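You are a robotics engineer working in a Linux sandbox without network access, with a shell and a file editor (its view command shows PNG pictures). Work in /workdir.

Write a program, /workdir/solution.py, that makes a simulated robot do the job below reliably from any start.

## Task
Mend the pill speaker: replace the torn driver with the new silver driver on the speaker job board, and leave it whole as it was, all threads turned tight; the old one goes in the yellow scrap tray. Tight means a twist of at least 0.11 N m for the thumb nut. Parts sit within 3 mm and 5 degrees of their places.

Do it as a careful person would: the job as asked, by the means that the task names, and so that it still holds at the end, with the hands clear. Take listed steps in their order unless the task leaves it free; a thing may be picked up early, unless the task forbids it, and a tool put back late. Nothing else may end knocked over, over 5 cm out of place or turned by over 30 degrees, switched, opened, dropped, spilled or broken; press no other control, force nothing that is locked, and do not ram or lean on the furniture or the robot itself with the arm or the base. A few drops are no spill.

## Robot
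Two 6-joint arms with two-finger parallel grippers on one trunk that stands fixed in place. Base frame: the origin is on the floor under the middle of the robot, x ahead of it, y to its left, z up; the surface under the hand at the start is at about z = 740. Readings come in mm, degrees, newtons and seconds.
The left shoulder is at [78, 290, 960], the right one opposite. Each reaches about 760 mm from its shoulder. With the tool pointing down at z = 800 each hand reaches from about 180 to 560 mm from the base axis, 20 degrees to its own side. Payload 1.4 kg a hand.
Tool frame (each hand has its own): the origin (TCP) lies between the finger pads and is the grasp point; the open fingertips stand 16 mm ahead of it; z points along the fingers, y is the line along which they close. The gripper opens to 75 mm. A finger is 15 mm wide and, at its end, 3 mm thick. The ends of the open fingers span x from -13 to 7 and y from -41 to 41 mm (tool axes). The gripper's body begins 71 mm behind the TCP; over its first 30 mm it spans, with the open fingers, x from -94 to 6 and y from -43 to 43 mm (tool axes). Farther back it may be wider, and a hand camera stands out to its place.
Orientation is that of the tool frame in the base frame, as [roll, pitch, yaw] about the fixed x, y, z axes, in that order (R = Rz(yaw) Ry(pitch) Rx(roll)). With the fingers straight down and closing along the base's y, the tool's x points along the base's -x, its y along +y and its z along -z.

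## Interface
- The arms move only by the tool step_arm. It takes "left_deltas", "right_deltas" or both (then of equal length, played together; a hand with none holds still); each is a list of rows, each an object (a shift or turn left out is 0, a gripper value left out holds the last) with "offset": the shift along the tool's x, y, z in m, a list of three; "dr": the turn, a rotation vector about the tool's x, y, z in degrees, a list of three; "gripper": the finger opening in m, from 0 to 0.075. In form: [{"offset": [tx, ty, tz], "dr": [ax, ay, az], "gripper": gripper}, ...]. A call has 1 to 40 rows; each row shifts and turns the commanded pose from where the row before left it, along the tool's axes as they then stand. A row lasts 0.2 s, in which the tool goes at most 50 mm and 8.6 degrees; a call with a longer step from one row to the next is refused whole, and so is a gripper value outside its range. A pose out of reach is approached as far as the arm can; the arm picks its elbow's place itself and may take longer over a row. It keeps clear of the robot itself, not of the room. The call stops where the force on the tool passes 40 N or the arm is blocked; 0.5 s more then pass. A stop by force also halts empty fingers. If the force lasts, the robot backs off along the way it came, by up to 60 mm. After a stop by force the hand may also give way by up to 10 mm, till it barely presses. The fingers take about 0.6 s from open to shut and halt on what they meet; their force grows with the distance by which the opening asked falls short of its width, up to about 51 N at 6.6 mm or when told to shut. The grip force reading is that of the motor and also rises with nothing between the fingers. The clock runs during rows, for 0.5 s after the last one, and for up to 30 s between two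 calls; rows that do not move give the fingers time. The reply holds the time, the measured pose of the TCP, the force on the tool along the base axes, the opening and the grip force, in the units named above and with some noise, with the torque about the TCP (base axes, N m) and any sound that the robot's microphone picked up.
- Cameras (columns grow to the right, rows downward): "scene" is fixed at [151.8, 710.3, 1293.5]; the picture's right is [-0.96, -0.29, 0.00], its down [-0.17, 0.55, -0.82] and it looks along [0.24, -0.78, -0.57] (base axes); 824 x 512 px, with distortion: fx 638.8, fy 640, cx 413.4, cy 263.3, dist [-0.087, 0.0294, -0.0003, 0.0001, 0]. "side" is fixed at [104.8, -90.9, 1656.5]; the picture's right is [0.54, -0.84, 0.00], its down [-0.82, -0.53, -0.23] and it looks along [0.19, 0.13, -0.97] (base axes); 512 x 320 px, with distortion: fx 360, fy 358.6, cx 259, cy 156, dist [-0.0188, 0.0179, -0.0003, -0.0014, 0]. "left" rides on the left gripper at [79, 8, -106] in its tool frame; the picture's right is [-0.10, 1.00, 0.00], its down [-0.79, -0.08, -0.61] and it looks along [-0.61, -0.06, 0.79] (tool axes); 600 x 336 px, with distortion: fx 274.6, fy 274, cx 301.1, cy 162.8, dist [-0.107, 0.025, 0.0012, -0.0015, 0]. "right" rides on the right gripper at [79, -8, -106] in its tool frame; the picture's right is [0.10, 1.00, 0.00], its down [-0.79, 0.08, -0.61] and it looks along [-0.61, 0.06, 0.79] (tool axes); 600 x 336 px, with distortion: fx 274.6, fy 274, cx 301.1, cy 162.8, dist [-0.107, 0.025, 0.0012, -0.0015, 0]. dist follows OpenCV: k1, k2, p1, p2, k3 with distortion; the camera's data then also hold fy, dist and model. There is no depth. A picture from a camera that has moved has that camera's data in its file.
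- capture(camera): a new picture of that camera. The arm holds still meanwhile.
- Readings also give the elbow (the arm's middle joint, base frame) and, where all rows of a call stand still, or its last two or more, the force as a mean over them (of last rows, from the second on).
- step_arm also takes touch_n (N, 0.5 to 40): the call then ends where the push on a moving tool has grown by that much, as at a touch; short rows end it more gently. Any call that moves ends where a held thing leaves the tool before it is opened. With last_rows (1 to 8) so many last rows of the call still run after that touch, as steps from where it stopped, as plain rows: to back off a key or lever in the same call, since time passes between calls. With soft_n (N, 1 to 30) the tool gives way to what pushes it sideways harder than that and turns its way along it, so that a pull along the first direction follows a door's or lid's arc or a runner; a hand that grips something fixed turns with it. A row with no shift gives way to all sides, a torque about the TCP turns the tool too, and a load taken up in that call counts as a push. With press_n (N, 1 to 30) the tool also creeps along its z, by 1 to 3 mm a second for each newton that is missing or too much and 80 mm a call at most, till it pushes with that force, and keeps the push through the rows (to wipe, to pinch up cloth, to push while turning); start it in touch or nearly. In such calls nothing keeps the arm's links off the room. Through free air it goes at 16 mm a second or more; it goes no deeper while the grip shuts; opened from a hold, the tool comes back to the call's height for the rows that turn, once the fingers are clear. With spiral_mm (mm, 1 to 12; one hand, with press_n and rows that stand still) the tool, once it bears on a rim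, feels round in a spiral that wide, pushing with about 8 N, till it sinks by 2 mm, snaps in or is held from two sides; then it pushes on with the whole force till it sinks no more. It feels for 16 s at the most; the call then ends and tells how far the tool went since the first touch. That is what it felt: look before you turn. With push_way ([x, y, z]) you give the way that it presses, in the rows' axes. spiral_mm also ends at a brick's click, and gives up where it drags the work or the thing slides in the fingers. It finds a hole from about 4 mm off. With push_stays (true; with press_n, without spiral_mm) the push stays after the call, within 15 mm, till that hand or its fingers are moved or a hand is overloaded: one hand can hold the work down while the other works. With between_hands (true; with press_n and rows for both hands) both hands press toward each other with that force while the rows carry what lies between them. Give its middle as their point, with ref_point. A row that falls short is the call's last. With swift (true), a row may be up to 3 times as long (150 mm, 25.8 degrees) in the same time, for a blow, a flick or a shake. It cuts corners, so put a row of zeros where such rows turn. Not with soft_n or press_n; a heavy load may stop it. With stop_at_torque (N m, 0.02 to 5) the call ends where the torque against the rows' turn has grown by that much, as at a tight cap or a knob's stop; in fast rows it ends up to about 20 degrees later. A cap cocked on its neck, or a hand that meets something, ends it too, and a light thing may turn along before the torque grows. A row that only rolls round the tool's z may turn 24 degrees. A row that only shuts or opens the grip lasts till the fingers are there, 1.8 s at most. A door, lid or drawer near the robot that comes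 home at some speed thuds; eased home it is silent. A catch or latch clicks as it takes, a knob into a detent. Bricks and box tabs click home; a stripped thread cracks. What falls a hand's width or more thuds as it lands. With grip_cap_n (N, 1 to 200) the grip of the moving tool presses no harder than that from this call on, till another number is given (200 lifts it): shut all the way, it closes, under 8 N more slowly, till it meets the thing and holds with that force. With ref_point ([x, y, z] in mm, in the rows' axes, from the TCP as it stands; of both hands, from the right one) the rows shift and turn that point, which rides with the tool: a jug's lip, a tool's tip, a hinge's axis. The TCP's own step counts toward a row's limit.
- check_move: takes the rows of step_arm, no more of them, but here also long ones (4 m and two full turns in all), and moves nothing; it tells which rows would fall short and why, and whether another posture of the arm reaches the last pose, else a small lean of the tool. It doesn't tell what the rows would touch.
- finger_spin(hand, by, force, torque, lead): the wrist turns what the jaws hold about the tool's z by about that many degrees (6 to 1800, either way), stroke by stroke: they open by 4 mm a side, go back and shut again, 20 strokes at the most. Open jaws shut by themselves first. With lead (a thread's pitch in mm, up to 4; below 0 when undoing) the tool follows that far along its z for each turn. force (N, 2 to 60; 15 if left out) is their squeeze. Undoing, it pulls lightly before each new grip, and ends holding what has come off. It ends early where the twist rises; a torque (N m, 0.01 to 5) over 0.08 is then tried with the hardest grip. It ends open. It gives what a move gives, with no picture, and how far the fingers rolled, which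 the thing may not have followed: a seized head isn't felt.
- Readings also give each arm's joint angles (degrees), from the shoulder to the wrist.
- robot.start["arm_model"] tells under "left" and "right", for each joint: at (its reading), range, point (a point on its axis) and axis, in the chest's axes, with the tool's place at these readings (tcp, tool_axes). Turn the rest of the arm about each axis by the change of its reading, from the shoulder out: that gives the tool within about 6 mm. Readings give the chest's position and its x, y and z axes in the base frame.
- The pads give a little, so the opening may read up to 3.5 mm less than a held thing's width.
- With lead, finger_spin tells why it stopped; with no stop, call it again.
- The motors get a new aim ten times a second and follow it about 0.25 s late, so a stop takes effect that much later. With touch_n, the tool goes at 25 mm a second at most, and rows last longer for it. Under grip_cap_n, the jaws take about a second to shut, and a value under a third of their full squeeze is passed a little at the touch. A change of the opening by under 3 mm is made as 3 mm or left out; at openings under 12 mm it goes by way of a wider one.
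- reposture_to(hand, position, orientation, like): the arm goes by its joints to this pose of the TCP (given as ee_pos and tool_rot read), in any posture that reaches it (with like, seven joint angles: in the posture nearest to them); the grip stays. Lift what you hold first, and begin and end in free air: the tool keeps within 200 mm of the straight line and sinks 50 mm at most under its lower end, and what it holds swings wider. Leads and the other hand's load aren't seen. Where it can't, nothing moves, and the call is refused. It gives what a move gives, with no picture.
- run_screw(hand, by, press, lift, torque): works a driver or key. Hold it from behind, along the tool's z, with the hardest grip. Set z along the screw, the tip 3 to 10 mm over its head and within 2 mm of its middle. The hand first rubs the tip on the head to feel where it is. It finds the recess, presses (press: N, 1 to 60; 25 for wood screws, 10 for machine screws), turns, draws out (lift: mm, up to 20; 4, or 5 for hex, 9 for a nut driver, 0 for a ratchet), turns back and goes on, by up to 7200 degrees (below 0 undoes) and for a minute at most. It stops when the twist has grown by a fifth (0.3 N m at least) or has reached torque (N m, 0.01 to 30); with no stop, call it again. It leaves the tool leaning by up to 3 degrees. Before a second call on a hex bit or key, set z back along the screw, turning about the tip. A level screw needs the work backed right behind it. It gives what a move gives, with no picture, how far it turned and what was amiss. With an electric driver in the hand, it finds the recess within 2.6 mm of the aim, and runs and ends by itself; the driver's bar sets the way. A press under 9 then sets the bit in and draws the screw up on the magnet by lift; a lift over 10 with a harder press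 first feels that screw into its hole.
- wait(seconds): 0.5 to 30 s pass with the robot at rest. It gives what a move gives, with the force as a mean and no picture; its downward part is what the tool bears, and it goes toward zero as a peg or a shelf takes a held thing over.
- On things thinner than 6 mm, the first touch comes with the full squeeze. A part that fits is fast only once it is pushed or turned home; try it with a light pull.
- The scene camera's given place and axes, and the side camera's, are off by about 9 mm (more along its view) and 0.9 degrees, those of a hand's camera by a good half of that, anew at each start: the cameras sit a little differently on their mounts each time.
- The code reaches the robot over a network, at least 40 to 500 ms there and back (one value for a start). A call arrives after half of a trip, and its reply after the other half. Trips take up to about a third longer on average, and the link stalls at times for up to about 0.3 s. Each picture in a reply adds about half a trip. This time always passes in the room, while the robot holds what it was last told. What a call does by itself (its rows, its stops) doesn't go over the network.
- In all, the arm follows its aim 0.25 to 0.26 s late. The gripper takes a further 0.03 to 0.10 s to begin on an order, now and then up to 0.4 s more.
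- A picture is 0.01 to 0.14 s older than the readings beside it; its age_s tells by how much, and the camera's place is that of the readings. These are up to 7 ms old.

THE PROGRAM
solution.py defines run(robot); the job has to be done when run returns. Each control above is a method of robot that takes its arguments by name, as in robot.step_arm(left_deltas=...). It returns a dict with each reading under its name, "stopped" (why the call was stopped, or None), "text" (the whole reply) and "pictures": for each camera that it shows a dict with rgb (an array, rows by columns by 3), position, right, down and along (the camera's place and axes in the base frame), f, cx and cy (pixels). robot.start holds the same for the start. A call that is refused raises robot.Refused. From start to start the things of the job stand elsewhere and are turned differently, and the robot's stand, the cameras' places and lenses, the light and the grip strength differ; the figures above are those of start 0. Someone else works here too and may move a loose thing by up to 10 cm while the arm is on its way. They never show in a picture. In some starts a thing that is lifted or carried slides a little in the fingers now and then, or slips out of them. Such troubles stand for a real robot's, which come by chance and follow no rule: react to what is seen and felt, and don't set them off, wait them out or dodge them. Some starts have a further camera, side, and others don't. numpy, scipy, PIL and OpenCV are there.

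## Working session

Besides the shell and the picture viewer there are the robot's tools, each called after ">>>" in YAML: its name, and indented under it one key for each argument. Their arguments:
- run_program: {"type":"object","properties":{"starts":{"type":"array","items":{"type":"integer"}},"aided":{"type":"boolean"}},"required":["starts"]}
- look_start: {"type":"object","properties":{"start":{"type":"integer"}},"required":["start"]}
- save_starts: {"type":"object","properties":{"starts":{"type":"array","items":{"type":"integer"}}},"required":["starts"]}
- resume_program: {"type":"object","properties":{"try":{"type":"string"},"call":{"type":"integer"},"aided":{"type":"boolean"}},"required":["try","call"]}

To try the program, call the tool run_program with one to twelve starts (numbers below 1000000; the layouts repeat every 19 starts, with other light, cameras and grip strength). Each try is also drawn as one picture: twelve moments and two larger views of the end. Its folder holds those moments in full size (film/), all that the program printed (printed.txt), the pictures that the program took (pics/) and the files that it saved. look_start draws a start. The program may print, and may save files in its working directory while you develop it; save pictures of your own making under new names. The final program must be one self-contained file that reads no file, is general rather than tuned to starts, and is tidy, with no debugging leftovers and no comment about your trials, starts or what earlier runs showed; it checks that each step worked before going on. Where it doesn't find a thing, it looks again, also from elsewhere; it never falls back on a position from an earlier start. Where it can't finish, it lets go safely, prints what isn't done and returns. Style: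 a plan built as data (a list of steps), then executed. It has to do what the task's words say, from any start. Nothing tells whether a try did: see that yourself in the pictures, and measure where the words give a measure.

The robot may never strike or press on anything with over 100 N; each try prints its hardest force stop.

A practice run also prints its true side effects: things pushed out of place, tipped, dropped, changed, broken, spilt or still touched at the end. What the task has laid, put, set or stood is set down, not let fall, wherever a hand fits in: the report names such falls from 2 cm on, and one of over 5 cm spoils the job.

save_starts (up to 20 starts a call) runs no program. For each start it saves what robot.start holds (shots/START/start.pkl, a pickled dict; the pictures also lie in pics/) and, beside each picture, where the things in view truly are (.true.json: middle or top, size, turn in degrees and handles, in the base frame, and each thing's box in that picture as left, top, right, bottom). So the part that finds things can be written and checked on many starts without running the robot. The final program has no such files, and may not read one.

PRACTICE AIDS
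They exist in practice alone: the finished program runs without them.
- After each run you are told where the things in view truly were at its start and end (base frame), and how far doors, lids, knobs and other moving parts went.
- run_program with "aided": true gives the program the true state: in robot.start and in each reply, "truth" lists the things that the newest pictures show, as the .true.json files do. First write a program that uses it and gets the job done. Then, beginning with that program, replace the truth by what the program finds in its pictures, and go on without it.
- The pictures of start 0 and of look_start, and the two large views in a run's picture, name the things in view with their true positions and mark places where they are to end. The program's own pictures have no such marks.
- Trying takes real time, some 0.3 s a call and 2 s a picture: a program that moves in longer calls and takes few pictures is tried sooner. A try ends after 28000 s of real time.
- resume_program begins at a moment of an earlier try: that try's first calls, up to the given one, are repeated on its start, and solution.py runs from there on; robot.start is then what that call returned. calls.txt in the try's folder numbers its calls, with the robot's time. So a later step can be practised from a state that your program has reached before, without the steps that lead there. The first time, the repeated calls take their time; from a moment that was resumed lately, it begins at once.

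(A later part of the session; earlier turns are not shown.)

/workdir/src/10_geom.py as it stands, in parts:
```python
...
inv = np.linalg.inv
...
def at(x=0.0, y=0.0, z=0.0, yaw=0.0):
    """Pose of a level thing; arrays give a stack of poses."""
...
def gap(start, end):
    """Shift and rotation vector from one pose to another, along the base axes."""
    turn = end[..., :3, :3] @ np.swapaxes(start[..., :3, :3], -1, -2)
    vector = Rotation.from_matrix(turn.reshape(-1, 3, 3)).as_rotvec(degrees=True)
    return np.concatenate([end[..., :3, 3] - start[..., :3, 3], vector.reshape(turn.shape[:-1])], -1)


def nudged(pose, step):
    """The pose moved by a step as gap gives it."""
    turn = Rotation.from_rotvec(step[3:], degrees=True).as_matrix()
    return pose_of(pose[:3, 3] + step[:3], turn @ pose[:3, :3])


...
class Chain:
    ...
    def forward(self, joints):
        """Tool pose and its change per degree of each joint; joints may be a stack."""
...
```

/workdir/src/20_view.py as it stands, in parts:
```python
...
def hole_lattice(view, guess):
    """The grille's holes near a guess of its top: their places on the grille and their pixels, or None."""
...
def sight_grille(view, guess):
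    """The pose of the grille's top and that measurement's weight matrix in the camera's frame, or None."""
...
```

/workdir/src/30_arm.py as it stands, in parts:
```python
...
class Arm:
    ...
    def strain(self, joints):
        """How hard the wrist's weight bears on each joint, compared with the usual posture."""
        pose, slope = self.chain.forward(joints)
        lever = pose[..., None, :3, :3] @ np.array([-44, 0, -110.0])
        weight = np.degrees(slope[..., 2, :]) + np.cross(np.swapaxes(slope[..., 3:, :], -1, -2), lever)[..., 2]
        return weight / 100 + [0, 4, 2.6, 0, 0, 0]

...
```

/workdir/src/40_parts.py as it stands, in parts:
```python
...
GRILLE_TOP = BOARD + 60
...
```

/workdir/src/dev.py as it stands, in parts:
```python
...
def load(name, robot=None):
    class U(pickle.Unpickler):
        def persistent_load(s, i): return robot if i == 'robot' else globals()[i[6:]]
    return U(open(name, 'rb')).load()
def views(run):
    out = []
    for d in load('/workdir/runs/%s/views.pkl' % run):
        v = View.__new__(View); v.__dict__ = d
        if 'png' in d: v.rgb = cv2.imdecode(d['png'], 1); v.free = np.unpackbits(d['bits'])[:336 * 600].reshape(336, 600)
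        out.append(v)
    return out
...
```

```bash
cd /workdir && cat src/70_job.py src/dev.py; cat exp/full.py; cat exp/e21.py; cat tools/lg.sh
```

```text
# ---------------------------------------------------------------- the job

class Job(Hands):
    """The steps. Each goes on from whatever state it finds, so that it can be tried again."""

    def learn_cameras(self):
        for arm in self.arms:
            if arm.mount is arm.given_mount:
                self.learn_camera(arm)
                self.park(arm)

    def get_ready(self):
        """Have the speaker at a good place, and both arms calibrated."""
        if self.origin is None:
            self.origin = self.speaker.pose
        if self.place is None or effort(self.place, self.speaker.pose[None])[0] > 0.45:
            place = self.choose_place()
            if effort(place, self.speaker.pose[None])[0] > 0.05:
                self.carry_speaker(place)
            self.place = self.speaker.pose
        first, second = sorted(self.arms, key=lambda arm: not arm.learned)
        if not second.learned:
            self.learn_arms((first, VIEWPOINTS[:5]), (second, VIEWPOINTS), (first, VIEWPOINTS[4:]))
            self.place = self.speaker.pose
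            self.survey()
        if self.reallot() < -10:
            self.place = None
            raise Trouble("there is no room for the parts")

    def take_out(self, part):
        if part.seated or self.housed(part):
            self.get_ready()
            if part.seated and part is self.grille:
                arm = self.pull_grille()
            elif part.seated and part.round:
                arm = self.unscrew(part)
            else:
                way = self.resting_place(part, self.takers(part), self.givers(part))
                if way is None:
                    raise Trouble(f"there is no room for the {part.name}")
                self.pick(part, way)
                arm = way.arm
            self.set_aside(arm)

    def in_tray(self, part):
        return not part.seated and (abs(placed(inv(self.tray.pose), part.pose[:3, 3])[:2]) < [34, 27]).all()

    def scrap(self, part):
        if not self.in_tray(part):
            if part.seated:
                self.get_ready()
            way = self.fetch(part)
            self.put(way.arm, way.pose, self.tray)
        if not self.in_tray(part):
            raise Trouble(f"the {part.name} isn't in the tray")

    def put_in(self, part):
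        self.get_ready()
        if part.round:
            self.screw(part)
        elif not part.seated:
            if not self.sits(part):
                self.fit(part)
            part.seated = True
            self.settle(part)
        if part is self.grille:
            self.press_home()

    def put_back(self):
        """Stand the speaker where it was found, or as near to that as there is room."""
        places, room = self.spots(self.speaker, self.blocks(self.speaker))
        places = np.vstack([self.origin[None], places[effort(self.origin, places) < 1.5]])
        free = self.room(placed_all(places, self.speaker.spine()[0]), self.blocks(self.speaker)) > 32
        costs = effort(self.origin, places) + 9 * ~(free & (self.carries(places)[1] > -10))
        if effort(self.origin, self.speaker.pose[None])[0] > costs.min() + 0.3:
            self.carry_speaker(places[costs.argmin()])

    def stand_clear(self):
        for arm in self.arms:
            self.park(arm)

    def free_hands(self):
        """Set down what the hands still hold, and take them off the work."""
        for arm in self.arms:
            part = arm.part
            arm.load[:] = 0
            arm.reset()
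            if part is not None:
                arm.grip(0, part.force)
                if arm.width < part.across - 6:
                    part.pose, part.held, arm.part = self.where(part), None, None
                else:
                    arm.load[2] = part.weight
            elif not arm.parked:
                arm.grip(min(75, arm.width + 14))
        for arm in self.arms:
            if arm.pose[2, 3] < GRILLE_TOP + 25:
                arm.rise(25 if arm.part else GRILLE_TOP + 30 - arm.pose[2, 3])
        for arm in self.arms:
            if arm.part is not None:
                self.set_aside(arm)

    def regroup(self):
        """After a trouble: free the hands, and see anew where everything is."""
        self.free_hands()
        if self.origin is not None:
            for part in self.loose():
                if part is not self.tray:
                    self.search(part)
            self.survey()

    def attempt(self, action, *arguments, tries=6):
        for count in range(tries):
            try:
                if count:
                    self.regroup()
                action(self, *arguments)
                return True
            except (Trouble, self.robot.Refused) as trouble:
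                print(f"    trouble: {trouble}")
        return False


PLAN = [
    ("find where the cameras sit on the hands", Job.learn_cameras),
    ("find the speaker", Job.find_speaker),
    ("find the board, the tray and the new driver", Job.survey),
    ("bring the speaker within reach of both arms", Job.get_ready),
    ("pull the grille off", Job.take_out, "grille"),
    ("unscrew the first thumb nut", Job.take_out, "first nut"),
    ("unscrew the second thumb nut", Job.take_out, "second nut"),
    ("take the clamp plate out", Job.take_out, "plate"),
    ("take the gasket out", Job.take_out, "gasket"),
    ("see which driver is torn", Job.tell_drivers_apart),
    ("put the torn driver into the scrap tray", Job.scrap, "torn driver"),
    ("put the new driver in", Job.put_in, "new driver"),
    ("put the gasket back", Job.put_in, "gasket"),
    ("put the clamp plate back", Job.put_in, "plate"),
    ("screw the second thumb nut tight", Job.put_in, "second nut"),
    ("screw the first thumb nut tight", Job.put_in, "first nut"),
    ("press the grille on", Job.put_in, "grille"),
    ("stand the speaker where it was", Job.put_back),
    ("take the hands clear", Job.stand_clear),
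]


def run(robot):
    job = Job(robot)
    for index, (words, action, *names) in enumerate(PLAN):
        print(words)
        if not job.attempt(action, *[job.parts[name] for name in names]):
            job.attempt(Job.free_hands, tries=1)
            job.attempt(Job.stand_clear, tries=1)
            print("not done: " + "; ".join(step[0] for step in PLAN[index:]))
            return
    print("the speaker is mended")


# ---------------------------------------------------------------- development only
import pickle, io, zlib, traceback, sys, time as _time, builtins
np.set_printoptions(precision=1, suppress=True, linewidth=200)
LOGF = None
def log(*a):
    global LOGF
    if LOGF is None: LOGF = open('log.txt', 'w')
    builtins.print(*a, file=LOGF, flush=True)
class Proxy:
    def __init__(s, robot, calls=0):
        s.r, s.start, s.Refused, s.calls, s.log, s.truth, s.time, s.last = robot, robot.start, robot.Refused, calls, [], {}, 0, robot.start
        s.keep(robot.start)
    def keep(s, rep):
        s.time = rep.get('time', s.time)
        if 'left_ee_pos' in rep: s.last = rep
        if rep.get('truth') is not None: s.truth = rep['truth']
    def __getattr__(s, name):
        if name.startswith('__') or name == 'r': raise AttributeError(name)
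        f = getattr(s.r, name)
        def call(**kw):
            s.calls += 1
            rep = f(**kw); s.keep(rep)
            if name != 'capture' and (rep.get('stopped') or extra(rep)): log('   !', s.calls, name, rep.get('stopped'), extra(rep))
            return rep
        return call
def extra(rep): return [l for l in rep['text'].split('\n') if l and not l.startswith(('right_', 'chest', 'left_', 'time', 'stops so'))]
VIEWS, MOVES, FITS = [], [], []
_look = Arm.look
def look(self):
    v = _look(self); v.call = self.robot.calls; v.truth = self.robot.truth; v.width = self.width
    d = {k: x for k, x in v.__dict__.items() if k not in ('log', 'rgb', 'free')}
    d['png'] = cv2.imencode('.png', v.rgb)[1]; d['bits'] = np.packbits(v.free)
    VIEWS.append(d); return v
Arm.look = look
def tru(robot, name, near=None):
    c = [t for t in robot.truth if name in t['name']]
    if near is not None: c.sort(key=lambda t: norm(np.array(t['centre'][:2]) - near[:2]))
    return c[0] if c else None
def short(t): return '%s %s %s %s' % (t['name'].split()[-1] if 'driver' != t['name'].split()[-1] else t['name'][:4], [round(x, 1) for x in t['centre']], round(t['yaw'], 1), t.get('tilt'))
def tr(robot, *only):
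    log('    T:', '; '.join(short(t) for t in robot.truth if any(o in t['name'] for o in only)))
def dump(o, name):
    class Q(pickle.Pickler):
        def persistent_id(s, x):
            if isinstance(x, Proxy): return 'robot'
            if isinstance(x, type) and globals().get(x.__name__) is x and x.__name__ not in ('Rotation', 'cKDTree'): return 'class ' + x.__name__
    with open(name, 'wb') as f: Q(f).dump(o)
def load(name, robot=None):
    class U(pickle.Unpickler):
        def persistent_load(s, i): return robot if i == 'robot' else globals()[i[6:]]
    return U(open(name, 'rb')).load()
def views(run):
    out = []
    for d in load('/workdir/runs/%s/views.pkl' % run):
        v = View.__new__(View); v.__dict__ = d
        if 'png' in d: v.rgb = cv2.imdecode(d['png'], 1); v.free = np.unpackbits(d['bits'])[:336 * 600].reshape(336, 600)
        out.append(v)
    return out
View.__getattr__ = lambda s, n: s.__dict__.setdefault('log', np.log(s.rgb.astype(np.float32) + 30)) if n == 'log' else object.__getattribute__(s, n)
def drawn(v, pose, solids, im=None, k=3, colour=(255, 0, 255)):
    if im is None: im = cv2.resize(v.rgb, None, fx=k, fy=k, interpolation=cv2.INTER_CUBIC)
    for s in solids:
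        px = outline(v, pose, s)[1]
        for p, ok in zip(px, v.shows(px)):
            if ok: cv2.circle(im, tuple(np.round((p + .5) * k - .5).astype(int).tolist()), 1 if k > 1.9 else 0, colour, -1)
    return im
def crop(im, v, point, half=60, k=3):
    c = (v.pixels(point) * k).astype(int); h = half * k
    return np.pad(im, ((2 * h, 2 * h), (2 * h, 2 * h), (0, 0)))[max(c[1] + h, 0):max(c[1] + h, 0) + 2 * h, max(c[0] + h, 0):max(c[0] + h, 0) + 2 * h]
_send = Arm.send
def send(self, rows, rest=1, **o):
    q0 = self.joints
    try: return _send(self, rows, rest, **o)
    finally:
        r = self.robot.last
        MOVES.append(dict(arm=self.side, call=self.robot.calls, t=self.robot.time, q0=q0, q=self.joints, aim=self.aim, way=getattr(self, 'way', None), n=len(rows), rest=rest, o=o, F=r[self.side + '_contact_force'], M=r[self.side + '_moment'], w=self.width, f=r[self.side + '_finger_force'], stop=r.get('stopped'), pose=self.pose, friction=self.friction, droop=self.droop,
                          who='/'.join(f.name for f in traceback.extract_stack()[-6:-1] if f.name not in ('attempt', 'run', 'traced', 'move'))))
Arm.send = send
_fit_shape, LAST = fit_shape, [None, 0]
def fit_shape(*a, **k):
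    LAST[:] = _fit_shape(*a, **k); return tuple(LAST)
_match = Eyes.match
def match(self, view, part, guess, *a, **k):
    LAST[:] = None, 0
    pose = _match(self, view, part, guess, *a, **k)
    if isinstance(self.robot, Proxy):
        holes = self.shows_holes(part); got = pose if holes else LAST[0]
        FITS.append(dict(call=view.call, name=part.name, guess=guess, pose=got, edges=[Edge(slab(230, 58, 29, part.size[2]))] if holes else self.edges(part), agree=LAST[1], free=np.packbits(view.free), a=a, k=k))
        log('      c%d %s %s%s %s' % (view.call, view.arm[0], part.name, ' (held)' if part.held is not None else '', 'NONE' if pose is None else ''), *([] if got is None else [got[:3, 3], '%.1f' % yaw_of(got), 'd', gap(guess, got), 'ag %.2f' % LAST[1]]))
    return pose
Eyes.match = match
def trace(cls, *names):
    for name in names:
        def wrap(f, name=name):
            def traced(self, *a, **k):
                if not isinstance(self.robot, Proxy): return f(self, *a, **k)
                t0 = _time.process_time()
                what = [x.name if isinstance(x, Part) else x.side if isinstance(x, Arm) else '%s ease %.0f' % (x.arm.side, x.ease) if isinstance(x, Way) else '%s %.0f' % (x[:3, 3], yaw_of(x)) for x in a if isinstance(x, (Part, Arm, Way)) or isinstance(x, np.ndarray) and x.shape == (4, 4)]
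                log('  %s c%d t%.0f' % (name, self.robot.calls, self.robot.time), *what)
                r = f(self, *a, **k)
                if name in ('search', 'reallot'): log('    ->', r, 'cpu %.1f' % (_time.process_time() - t0), *([a[0].pose[:3, 3], '%.0f' % yaw_of(a[0].pose)] if a else []))
                if name == 'choose_place': log('    ->', r[:2, 3], '%.0f' % yaw_of(r), 'worker', self.worker.side, 'holder', self.holder and self.holder.side, 'cpu %.1f' % (_time.process_time() - t0))
                if name in ('put', 'fit', 'screw', 'press_home', 'unscrew'): tr(self.robot, 'nut', 'driver', 'plate', 'housing', 'grille')
                return r
            return traced
        setattr(cls, name, wrap(getattr(cls, name)))
trace(Hands, 'pick', 'put', 'insert', 'fit', 'pull_grille', 'press_home', 'unscrew', 'screw', 'start_nut', 'comes_off', 'choose_place', 'search', 'survey', 'reallot', 'learn_arms')
trace(Job, 'regroup')
_calibrate = Eyes.calibrate
def calibrate(self):
    r = _calibrate(self)
    if isinstance(self.robot, Proxy): log('      c%d cal %s n%d worst %.1f' % (self.robot.calls, self.sightings[-1][0][0], len(self.sightings), r), self.stands[-1])
    return r
Eyes.calibrate = calibrate
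def finish(): dump(VIEWS, 'views.pkl'); dump(MOVES, 'moves.pkl'); dump(FITS, 'fits.pkl')
def mark(b, name):
    dump(b, name + '.pkl'); log('==== %s call %d t %.0f cpu %.0f' % (name, b.robot.calls, b.robot.time, _time.process_time()))
_init = Trouble.__init__
def trouble_init(self, *a):
    _init(self, *a)
    if LOGF: log('   TROUBLE', *a, ' @', '/'.join('%s:%d' % (f.name, f.lineno) for f in traceback.extract_stack()[-9:-1] if f.name not in ('attempt', 'run', 'traced', 'steps')))
Trouble.__init__ = trouble_init
def steps(job, first=0, last=99, tries=3):
    try:
        for index, (words, action, *names) in list(enumerate(PLAN))[first:last]:
            mark(job, 's%02d' % index); log('#', words)
            if not job.attempt(action, *[job.parts[n] for n in names], tries=tries):
                print('FAILED at', index, words, 'call', job.robot.calls)
                return False
            finish()
        print('DONE call', job.robot.calls, 't', job.robot.time)
    except Exception:
        log(traceback.format_exc()); print(traceback.format_exc()[-400:])
    finally:
        mark(job, 'end'); finish()
def wake(robot, run, pkl, call):
    robot = Proxy(robot, call); b = load('/workdir/runs/%s/%s.pkl' % (run, pkl), robot)
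    for k, q in make_parts().items(): b.parts[k].edges = q.edges
    if 'left_ee_pos' in robot.start:
        for a in b.arms: a.note(robot.start)
    return b
def run(robot):
    steps(Job(Proxy(robot)))
def run(robot):
    b = wake(robot, '034_start4', 's05', 146)
    arm = b.left
    raw = arm.call
    def call(control, **kw):
        t = b.robot.time; rep = raw(control, **kw)
        if abs(arm.aim - arm.joints).max() > 12:
            print(b.robot.calls, 'dt %.1f' % (b.robot.time - t), arm.joints, arm.aim, rep['stopped'], [l[:300] for l in rep['text'].split('\n') if not l.startswith(('right_', 'chest', 'left_', 'time'))], [k for k in rep if not k.startswith(('left', 'right'))])
            print([np.round(r.get('offset', [0]), 3).tolist() + np.round(r.get('dr', [0]), 1).tolist() for r in kw['left_deltas'][:4]])
            raise KeyError
        return rep
    arm.call = call
    try: b.unscrew(b.parts['first nut'])
    except KeyError: pass
    del arm.call; finish()
#!/bin/bash
# lg.sh run from-step [to-step] : log without nut-stroke and cal lines
sed -n "/^==== s$2/,/^==== s${3:-xx}/p" runs/$1/log.txt | grep -v " cal \| nut  \[\|^    T:\|^====\|stops so far: ., the hardest at .. N.\]" | cut -c1-${W:-170} | tr -s " " | head -${N:-60}
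```

```bash
cd /workdir && ls runs | tail -12; head -70 runs/034_start1/log.txt | cut -c1-200; echo ------; head -50 runs/034_start3/log.txt | cut -c1-200
```

```text
032_start0
032_start18
033_start0
033_start11
033_start18
033_start5
034_start1
034_start2
034_start3
034_start4
035_start4
036_start4
==== s00 call 0 t 0 cpu 0
# find where the cameras sit on the hands
==== s01 call 18 t 29 cpu 1
# find the speaker
      c30 l speaker  [540.7  73.  759. ] 118.4 d [-16.1  13.3  10.   -2.5  -4.6  -0.9] ag 0.00
  learn_arms c30 t46
      c32 cal l n1 worst 0.1 [533.7  81.2 118.7]
      c34 cal l n2 worst 3.1 [530.2  80.9 114.3]
      c36 cal l n3 worst 6.0 [532.7  83.7 116.6]
      c38 cal l n4 worst 10.4 [531.   83.2 116.7]
      c40 cal l n5 worst 9.8 [530.5  82.5 116.7]
      c42 cal l n6 worst 11.3 [531.8  83.6 116.2]
      c44 cal l n7 worst 14.0 [531.1  83.2 116.7]
   TROUBLE the left arm can't reach [521.  69. 869.]  @ learn_arms:1044/vantage:1029/travel:904/cross:923/move:662/path:639/lead:611
  regroup c44 t70
      c59 l speaker  [539.7  72.5 758.9] 118.3 d [-17.1  13.6   9.9  -2.5  -4.6  -0.7] ag 0.00
  learn_arms c59 t92
      c61 cal l n1 worst 0.1 [534.5  82.7 118.7]
      c63 cal l n2 worst 3.7 [530.2  81.4 113.7]
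      c65 cal l n3 worst 7.7 [533.3  84.  116.7]
      c67 cal l n4 worst 8.9 [530.8  83.3 116.3]
      c69 cal l n5 worst 8.7 [530.5  82.6 116.5]
      c71 cal l n6 worst 10.0 [531.8  83.7 116.1]
      c73 cal l n7 worst 14.1 [531.3  83.3 116.6]
   TROUBLE the left arm can't reach [521.  69. 869.]  @ learn_arms:1044/vantage:1029/travel:904/cross:923/move:662/path:639/lead:611
  regroup c73 t117
      c88 l speaker  [540.3  73.  758.6] 118.4 d [-18.5  13.    9.6  -2.5  -4.5  -1. ] ag 0.00
  learn_arms c88 t138
      c90 cal l n1 worst 0.1 [533.7  81.4 118.7]
      c92 cal l n2 worst 2.8 [529.8  80.6 113.2]
      c94 cal l n3 worst 7.2 [532.7  83.7 116.3]
      c96 cal l n4 worst 9.7 [530.8  83.1 116.4]
      c98 cal l n5 worst 9.1 [530.4  82.4 116.3]
      c100 cal l n6 worst 11.0 [531.6  83.6 115.8]
      c102 cal l n7 worst 15.1 [531.1  83.2 116.4]
   TROUBLE the speaker has been moved  @ <module>:75/find_speaker:1075/learn_arms:1044/sight:1020
==== end call 102 t 163 cpu 7
------
==== s00 call 0 t 0 cpu 0
# find where the cameras sit on the hands
==== s01 call 18 t 28 cpu 1
# find the speaker
      c30 l speaker  [502.2  91.2 751.4] 111.0 d [ 6.   6.   2.4 -1.5 -0.7 -0.8] ag 0.00
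  learn_arms c30 t43
      c32 cal l n1 worst 0.1 [501.   96.4 110.7]
      c34 cal l n2 worst 0.7 [499.6  95.5 110. ]
      c36 cal l n3 worst 0.8 [499.6  96.3 110.2]
      c38 cal l n4 worst 0.9 [499.8  96.  110.7]
      c40 cal l n5 worst 1.3 [499.9  95.7 110.6]
      c42 cal l n6 worst 1.5 [500.   96.2 110.5]
      c44 cal l n7 worst 1.6 [500.   95.9 110.5]
      c46 cal l n8 worst 2.0 [499.9  95.7 110.6]
   TROUBLE the left arm can't reach [495.  79. 869.]  @ learn_arms:1044/vantage:1029/travel:904/cross:923/move:662/path:639/lead:611
  regroup c46 t75
      c61 l speaker  [502.1  90.5 751.3] 110.9 d [ 3.8  3.7  2.3 -1.5 -0.7  0.8] ag 0.00
  learn_arms c61 t97
      c63 cal l n1 worst 0.1 [500.9  96.2 110.6]
      c65 cal l n2 worst 0.6 [499.7  95.3 109.7]
      c67 cal l n3 worst 0.7 [499.7  96.1 110. ]
      c69 cal l n4 worst 0.8 [499.9  95.9 110.6]
      c71 cal l n5 worst 1.1 [499.9  95.5 110.3]
      c73 cal l n6 worst 1.6 [500.   96.1 110.4]
      c75 cal l n7 worst 1.7 [500.1  95.8 110.4]
      c77 cal l n8 worst 2.1 [499.9  95.6 110.5]
   TROUBLE the left arm can't reach [495.  79. 869.]  @ learn_arms:1044/vantage:1029/travel:904/cross:923/move:662/path:639/lead:611
  regroup c77 t128
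      c92 l speaker  [502.   90.6 751.5] 111.0 d [ 4.6  3.7  2.5 -1.5 -0.6 -0.2] ag 0.00
  learn_arms c92 t150
      c94 cal l n1 worst 0.1 [500.9  96.2 110.6]
      c96 cal l n2 worst 0.5 [499.6  95.6 109.9]
      c98 cal l n3 worst 0.7 [499.5  96.4 110.1]
      c100 cal l n4 worst 1.1 [499.8  96.  110.5]
      c102 cal l n5 worst 1.3 [499.9  95.7 110.5]
      c104 cal l n6 worst 1.9 [500.   96.2 110.5]
      c106 cal l n7 worst 2.1 [500.   96.  110.5]
      c108 cal l n8 worst 2.4 [499.8  95.8 110.6]
   TROUBLE the left arm can't reach [495.  79. 869.]  @ learn_arms:1044/vantage:1029/travel:904/cross:923/move:662/path:639/lead:611
==== end call 108 t 181 cpu 7
```

```bash
cd /workdir && cat tools/ld.py tools/lib.py tools/mv.py tools/fs.py tools/vs.py tools/ed.py tools/build.py; python - <<'E'
import json,glob
for s in range(19):
    t=json.load(open(glob.glob(f'shots/{s}/pics/*scene*.true.json')[0]))
    t=t if isinstance(t,list) else t.get('things',t)
    print(s,[(x['name'][:14],[round(v) for v in x['centre'][:2]],round(x['yaw'])) for x in t if any(k in x['name'] for k in ('housing','tray','new','board'))])
E
```

```text
import glob
for f in sorted(glob.glob('/workdir/src/[0-9]*.py'))+['/workdir/src/dev.py']: exec(compile(open(f).read(),f,'exec'))
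np.set_printoptions(precision=2)
def sheet(ims,cols,name='tmp/a.png',scale=1):
    ims=[cv2.resize(np.ascontiguousarray(i),None,fx=scale,fy=scale,interpolation=cv2.INTER_CUBIC if scale>1 else cv2.INTER_AREA) for i in ims]
    while len(ims)%cols: ims.append(ims[0]*0)
    cv2.imwrite(name,np.vstack([np.hstack(ims[i:i+cols]) for i in range(0,len(ims),cols)])[...,::-1])
def lab(v,mask=False):
    im=v.rgb.copy()
    if mask: im[v.free==0]//=2; im[v.free==0,0]+=60
    cv2.putText(im,str(v.call),(3,16),0,.6,(255,255,0),2); return im
import json,glob,sys,time
exec(open('tools/ld.py').read())
def things(s):
    T={}
    for f in glob.glob('shots/%d/pics/*.true.json'%s):
        for t in json.load(open(f))['things']:
            if 'centre' in t and 'size' in t and 'foot_top_z' in t: T[(t['name'],tuple(t['centre']))]=t
    return list(T.values())
class R0: pass
def bench(s,cls=None):
    r=R0(); r.start=pickle.load(open('shots/%d/start.pkl'%s,'rb')); r.Refused=Exception
    return (cls or Hands)(r)
def lay(s):
    T=things(s); g=lambda n:[t for t in T if n in t['name']][0]
    P=lambda t,o=0:at(*t['centre'][:2],BOARD,t['yaw']+o)
    return dict(speaker=P(g('grille'),180),new=P(g('silver')),tray=P(g('scrap tray')),rest=P(g('rest')),board=P(g('board')))
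# mv.py run first last
import sys
exec(open('tools/ld.py').read())
np.set_printoptions(precision=1)
for m in load('runs/%s/moves.pkl'%sys.argv[1]):
    if int(sys.argv[2])<=m['call']<=int(sys.argv[3]):
        print(m['call'],'t%.0f'%m['t'],m['arm'][0],'n%d'%m['n'],m['pose'][:3,3],'h%.0f tilt%.0f'%(heading_of(m['pose']),tilt_of(-m['pose'])),'q',m['q'].round(),'lag',m['aim']-m['q'],'F',np.round(m['F']),'Mz',m['M'][2],'w',m['w'],m['who'].split('/',1)[-1][-32:],m['stop'] or '')
# fs.py run cols scale calls... : pictures with fit (magenta)
import sys
exec(open('tools/ld.py').read())
vs={v.call:v for v in views(sys.argv[1])}; F=load('runs/%s/fits.pkl'%sys.argv[1]); ims=[]
k=float(sys.argv[3])
for c in map(int,sys.argv[4:]):
    v=vs[c]; im=cv2.resize(lab(v),None,fx=k,fy=k,interpolation=cv2.INTER_CUBIC)
    for f in F:
        if f['call']==c:
            v.free=np.unpackbits(f['free'])[:336*600].reshape(336,600)
            if f['pose'] is None: drawn(v,f['guess'],f['edges'],im,k,(255,255,0))
            else: drawn(v,f['pose'],f['edges'],im,k)
    ims.append(im)
sheet(ims,int(sys.argv[2]))
# vs.py run cols scale [calls...]  -> tmp/a.png
import sys
exec(open('tools/ld.py').read())
vs=views(sys.argv[1]); want=[int(a) for a in sys.argv[4:]]
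print([v.call for v in vs])
sheet([lab(v) for v in vs if not want or v.call in want],int(sys.argv[2]),scale=float(sys.argv[3]))
def sub(p,*pairs):
    p='/workdir/src/'+p; s=open(p).read()
    for a,b in zip(pairs[::2],pairs[1::2]):
        assert s.count(a)==1,(p,a,s.count(a)); s=s.replace(a,b)
    open(p,'w').write(s)
def between(p,a,b,new):
    p='/workdir/src/'+p; s=open(p).read(); assert s.count(a)==1,(a,s.count(a)); i=s.index(a); j=s.index(b,i) if b else len(s); open(p,'w').write(s[:i]+new+s[j:])
import sys,glob
# build.py exp-file | dev | final
parts=sorted(glob.glob('/workdir/src/[0-9]*.py'))
if sys.argv[1]!='final': parts+=['/workdir/src/dev.py',sys.argv[1]]
open('/workdir/solution.py','w').write(''.join(open(p).read() for p in parts))
import py_compile; py_compile.compile('/workdir/solution.py',doraise=True)Traceback (most recent call last):
  File "<stdin>", line 5, in <module>
KeyError: 'centre'
```

```bash
cd /workdir && cat > tools/c1.py <<'E'
import sys
exec(open('tools/ld.py').read())
run=sys.argv[1]; b=load('runs/%s/end.pkl'%run); vs=views(run)
for a in b.arms: print(a.side,'mount',gap(a.given_mount,a.mount))
for v in vs:
    if int(sys.argv[2])<=v.call<=int(sys.argv[3]):
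        t=[x for x in v.truth if 'grille' in x['name']][0]
        g=at(*t['centre'][:2],GRILLE_TOP,t['yaw'])
        f=sight_grille(v,g)
        arm=b.left if v.arm=='left' else b.right
        raw=arm.chain.forward(v.joints)[0]@arm.mount
        if f is None: print(v.call,'none'); continue
        top=raw@inv(v.pose)@f[0]
        h=hole_lattice(v,g)
        print(v.call,v.joints.round(),'n',len(h[0]),'raw miss',gap(g,top), 'cam', (inv(v.pose)@f[0])[:3,3])
E
python tools/c1.py 034_start1 30 44; python tools/c1.py 034_start3 30 46; python tools/vs.py 034_start1 3 0.8 30 32 34 36 38 40 42 44 | cut -c1-200
```

```text
left mount [-1.28 -2.51 -4.5   0.63  0.26  0.05]
right mount [ 4.38 -0.08 -0.75 -0.18 -0.06 -0.09]
30 [25. 46. 57. 54. 90. -0.] n 101 raw miss [  9.62 -13.39   9.38  -2.54  -4.47   1.5 ] cam [  0.27 -75.25 188.07]
32 [25. 55. 42. 72. 90. -0.] n 131 raw miss [ 15.79 -12.26   7.83  -2.48  -4.57   1.61] cam [ 11.54 -34.35 219.18]
34 [ 23.  53.  55.  61.  80. -50.] n 131 raw miss [10.23 -7.64  8.22 -2.14 -4.44  1.69] cam [  4.53 -18.69 187.65]
36 [ 20.  57.  39.  77.  75. -83.] n 128 raw miss [20.74 -5.56  7.28 -1.92 -4.42  1.88] cam [  8.46 -41.07 216.54]
38 [ 20.  34.  87.  33.  76. -30.] n 122 raw miss [ 4.4  -9.25 15.44 -1.88 -4.3   1.27] cam [  0.05 -28.42 197.81]
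40 [27. 53. 52. 52. 98. 26.] n 116 raw miss [  9.92 -13.57   7.68  -2.86  -4.65   1.46] cam [ 21.7  -61.18 157.39]
42 [16. 60. 42. 74. 90. 75.] n 129 raw miss [19.54 -4.35  7.76 -1.8  -5.37  1.98] cam [-19.77 -50.5  160.56]
44 [ 30.  45.  62.  56. 109.  60.] n 131 raw miss [  6.65 -14.92  11.46  -2.93  -5.     1.34] cam [  2.3  -53.36 189.69]
left mount [-6.38  2.    2.08 -0.38  0.22 -0.03]
right mount [-5.93 -4.47  6.81 -0.03 -0.17 -0.06]
30 [26. 47. 54. 69. 90.  0.] n 126 raw miss [-0.1  -6.05  2.12 -1.43 -0.66 -0.07] cam [ -3.12 -62.26 208.39]
32 [25. 44. 67. 60. 90.  0.] n 131 raw miss [ 1.   -3.37  3.49 -1.62 -0.49  0.27] cam [  0.75 -25.74 201.1 ]
34 [ 27.  58.  43.  77.  89. -46.] n 129 raw miss [-1.49 -5.03  1.31 -1.47 -0.24 -0.11] cam [ -4.47 -26.78 185.82]
36 [ 19.  51.  53.  75.  74. -87.] n 130 raw miss [ 0.53 -2.66  2.82 -1.46 -0.35  0.25] cam [ -1.95 -32.18 206.22]
38 [ 19.  30.  94.  33.  74. -32.] n 131 raw miss [ 0.1  -4.35  5.23 -1.36 -0.59 -0.21] cam [ -1.67 -28.74 191.5 ]
40 [27. 47. 63. 51. 97. 25.] n 120 raw miss [ 0.17 -5.83  2.04 -1.54 -0.55 -0.15] cam [ 16.36 -60.27 152.91]
42 [16. 54. 53. 73. 89. 73.] n 118 raw miss [ 2.33 -1.69  3.78 -1.31 -0.78  0.43] cam [-24.43 -54.54 153.39]
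44 [ 29.  41.  70.  56. 108.  58.] n 131 raw miss [ 0.37 -5.85  3.45 -1.57 -0.65 -0.14] cam [ -5.17 -54.2  187.24]
46 [ 34.  50.  60.  69.  94. -91.] n 114 raw miss [-1.4  -5.72  2.1  -1.87 -0.16 -0.01] cam [ -3.8  -49.7  165.13]
[2, 4, 6, 8, 11, 13, 15, 17, 20, 22, 24, 26, 28, 30, 32, 34, 36, 38, 40, 42, 44, 49, 51, 53, 55, 57, 59, 61, 63, 65, 67, 69, 71, 73, 78, 80, 82, 84, 86, 88, 90, 92, 94, 96, 98, 100, 102]
```

View /workdir/tmp/a.png

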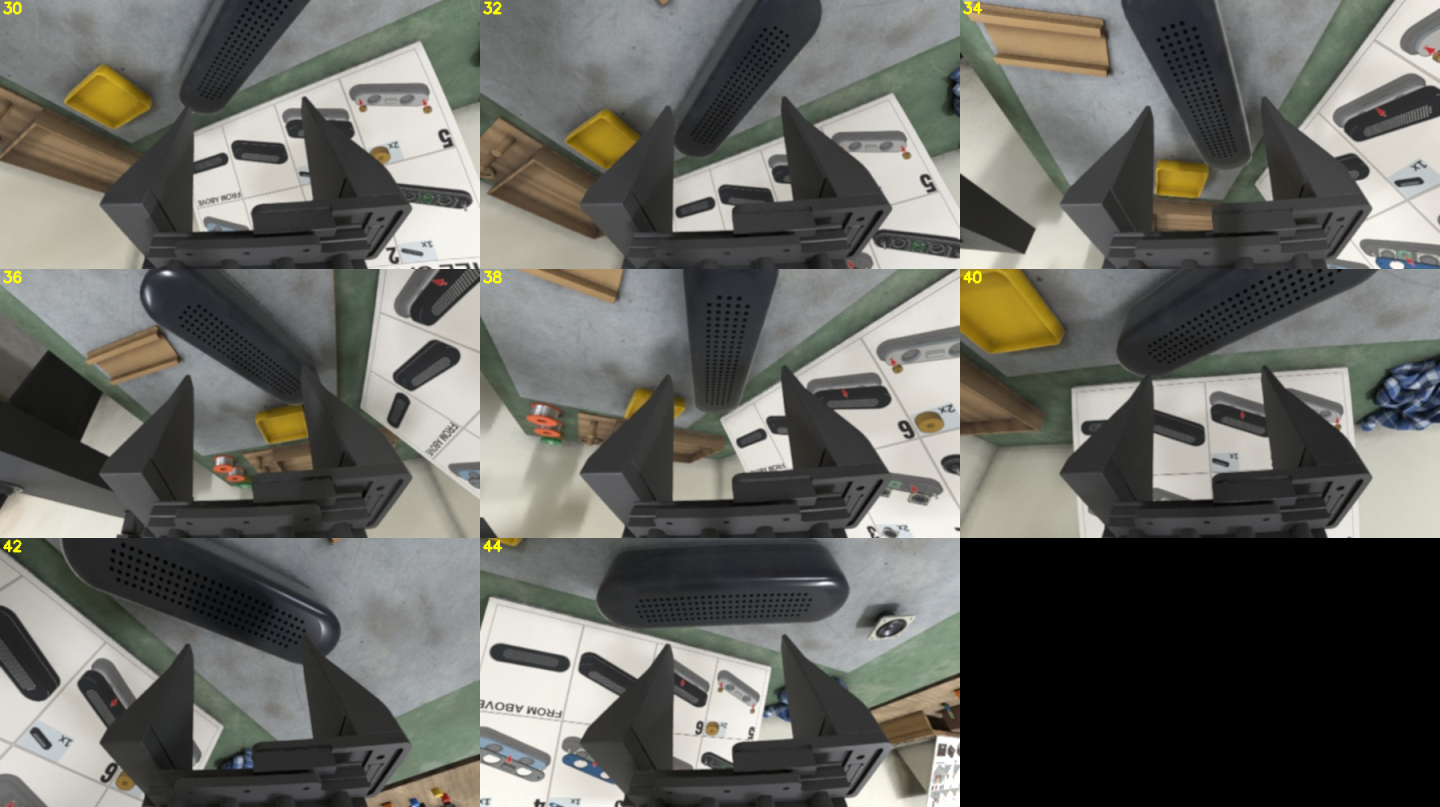

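```bash
cd /workdir && cat > tools/c2.py <<'E'
import sys
exec(open('tools/ld.py').read())
def data(run,lo,hi):
    b=load('runs/%s/end.pkl'%run); vs=views(run); S=[]
    for v in vs:
        if lo<=v.call<=hi:
            t=[x for x in v.truth if 'grille' in x['name']]
            if not t: continue
            t=t[0]
            g=at(*t['centre'][:2],GRILLE_TOP,t['yaw']); f=sight_grille(v,g)
            if f: S.append((v.arm,v.joints,v.trail,g,inv(v.pose)@f[0],f[1]))
    return b,S
def fit(b,S,side,so,ss,sb,sm,truth=False):
    arm=b.left if side=='left' else b.right
    S=[s for s in S if s[0]==side]
    J,T,G,seen,W=[np.array(c) for c in list(zip(*S))[1:]]
    st=arm.strain(J)
    def miss(v):
        L=J+v[:6]*so+v[6:12]*st*ss-T
        base=at(400,0,800)@nudged(np.eye(4),v[12:18]*sb)@inv(at(400,0,800))
        tools=base@arm.chain.forward(L)[0]
        tops=at(v[24],v[25],0,0)@G@at(yaw=v[26])
        r=(W@gap(seen,inv(tools@nudged(arm.mount,v[18:24]*sm))@tops)[...,None]).ravel()
        return np.r_[r,v[:24],v[24:]*(10 if truth else .01)]
    r=least_squares(miss,np.zeros(27)); m=miss(r.x)[:6*len(J)]
    print('  worst %.1f rms %.2f'%(abs(m).max(),m.std()),'off',r.x[:6]*so,'sag',r.x[6:12]*ss,'base',r.x[12:18]*sb,'mount',r.x[18:24]*sm,'top',r.x[24:])
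if __name__=='__main__':
  for run,lo,hi in (('034_start1',30,102),('034_start3',30,108)):
    b,S=data(run,lo,hi); print(run,len(S))
    so=np.array([.6,.7,.7,3,1.5,3]); sb=np.array([20,20,20,.5,.5,.5]); sm=np.array([1,1,1,.3,.3,.3])
    fit(b,S,'left',so,.3,sb,0)
    fit(b,S,'left',so*5,.3,sb,0)
    fit(b,S,'left',so,3,sb,0)
    fit(b,S,'left',so,.3,sb*[1,1,1,6,6,6],0)
    fit(b,S,'left',so,.3,sb,sm*5)
    fit(b,S,'left',so*5,.3,0*sb,0,True)
E
python tools/c2.py
```

```text
034_start1 28
  worst 15.0 rms 3.91 off [-0.    1.   -5.75 10.98  0.86 -1.55] sag [-0.   -0.04 -0.56  0.66  1.17 -0.  ] base [  0.59  -0.26 -20.61  -1.2   -0.45  -0.  ] mount [ 0. -0. -0. -0. -0. -0.] top [-14.37   6.18   0.19]
  worst 14.5 rms 3.90 off [-0.04  1.47 -6.31 11.26  0.85 -1.51] sag [-0.    0.03 -0.65  0.6   1.18  0.  ] base [  0.57  -0.28 -19.82  -1.27  -0.63  -0.  ] mount [-0.  0.  0. -0. -0.  0.] top [-14.17   6.36   0.26]
  worst 14.7 rms 3.90 off [-0.    1.12 -5.78 10.86  0.92 -1.5 ] sag [ 0.    0.01 -0.89  1.07  1.71  0.02] base [  0.54  -0.24 -19.64  -1.2   -0.33  -0.  ] mount [-0. -0. -0. -0. -0.  0.] top [-13.43   6.02   0.24]
  worst 15.1 rms 3.91 off [-0.    1.24 -5.76 10.94  0.84 -1.55] sag [ 0.   -0.03 -0.57  0.68  1.13  0.  ] base [  0.59  -0.24 -18.94  -1.27  -0.62  -0.04] mount [-0.  0. -0.  0. -0.  0.] top [-14.62   6.19   0.15]
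  worst 13.4 rms 3.76 off [-0.    1.62 -5.47 10.8   0.93 -1.48] sag [-0.    0.04 -0.47  0.13 -0.75  0.  ] base [  0.65  -0.29 -11.7   -1.28  -1.    -0.  ] mount [ 1.51  1.3   4.97  0.35 -0.58  0.14] top [-15.98   7.01   0.11]
  worst 23.3 rms 4.63 off [-0.32  4.8  -6.76  7.87  0.45 -0.8 ] sag [ 0.    0.68 -1.54  1.65  2.57  0.  ] base [-0. -0. -0. -0.  0. -0.] mount [ 0. -0.  0.  0. -0. -0.] top [-0.54  0.12  1.  ]
034_start3 35
  worst 5.2 rms 1.23 off [-0.    1.16  0.19  1.07  0.68 -0.29] sag [ 0.   -0.22 -0.17 -0.5  -0.41  0.  ] base [ 0.34 -0.11  6.73 -0.25 -1.58 -0.  ] mount [-0.  0.  0.  0. -0. -0.] top [-8.39  2.79 -0.12]
  worst 5.2 rms 1.23 off [-0.02  1.28  0.17  1.04  0.69 -0.29] sag [ 0.   -0.2  -0.2  -0.48 -0.41 -0.  ] base [ 0.34 -0.13  7.5  -0.28 -1.64 -0.  ] mount [-0.  0.  0. -0. -0.  0.] top [-8.29  2.94 -0.1 ]
  worst 5.2 rms 1.23 off [-0.    1.12  0.16  1.12  0.68 -0.29] sag [ 0.   -0.23 -0.09 -0.62 -0.57  0.02] base [ 0.34 -0.12  6.31 -0.25 -1.59 -0.  ] mount [ 0. -0. -0. -0. -0. -0.] top [-8.51  2.81 -0.13]
  worst 5.2 rms 1.23 off [-0.    1.32  0.16  1.05  0.68 -0.28] sag [-0.   -0.21 -0.19 -0.49 -0.43  0.  ] base [ 0.34 -0.12  7.67 -0.3  -1.68 -0.02] mount [ 0.  0. -0.  0.  0.  0.] top [-8.45  2.81 -0.14]
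  worst 4.7 rms 1.18 off [-0.    1.13  0.08  1.3   0.68 -0.3 ] sag [-0.   -0.21 -0.1  -0.58 -0.63  0.  ] base [ 0.35 -0.11  5.1  -0.25 -1.64 -0.  ] mount [-0.08  0.36 -0.57  0.05 -0.13  0.01] top [-8.69  3.05 -0.13]
  worst 10.5 rms 2.16 off [ 0.01  0.95 -1.16  1.22  0.96 -0.32] sag [ 0.    0.04 -0.71 -0.22  0.47  0.  ] base [ 0. -0. -0. -0. -0. -0.] mount [-0.  0.  0.  0.  0.  0.] top [-0.61  0.3  -0.12]
```

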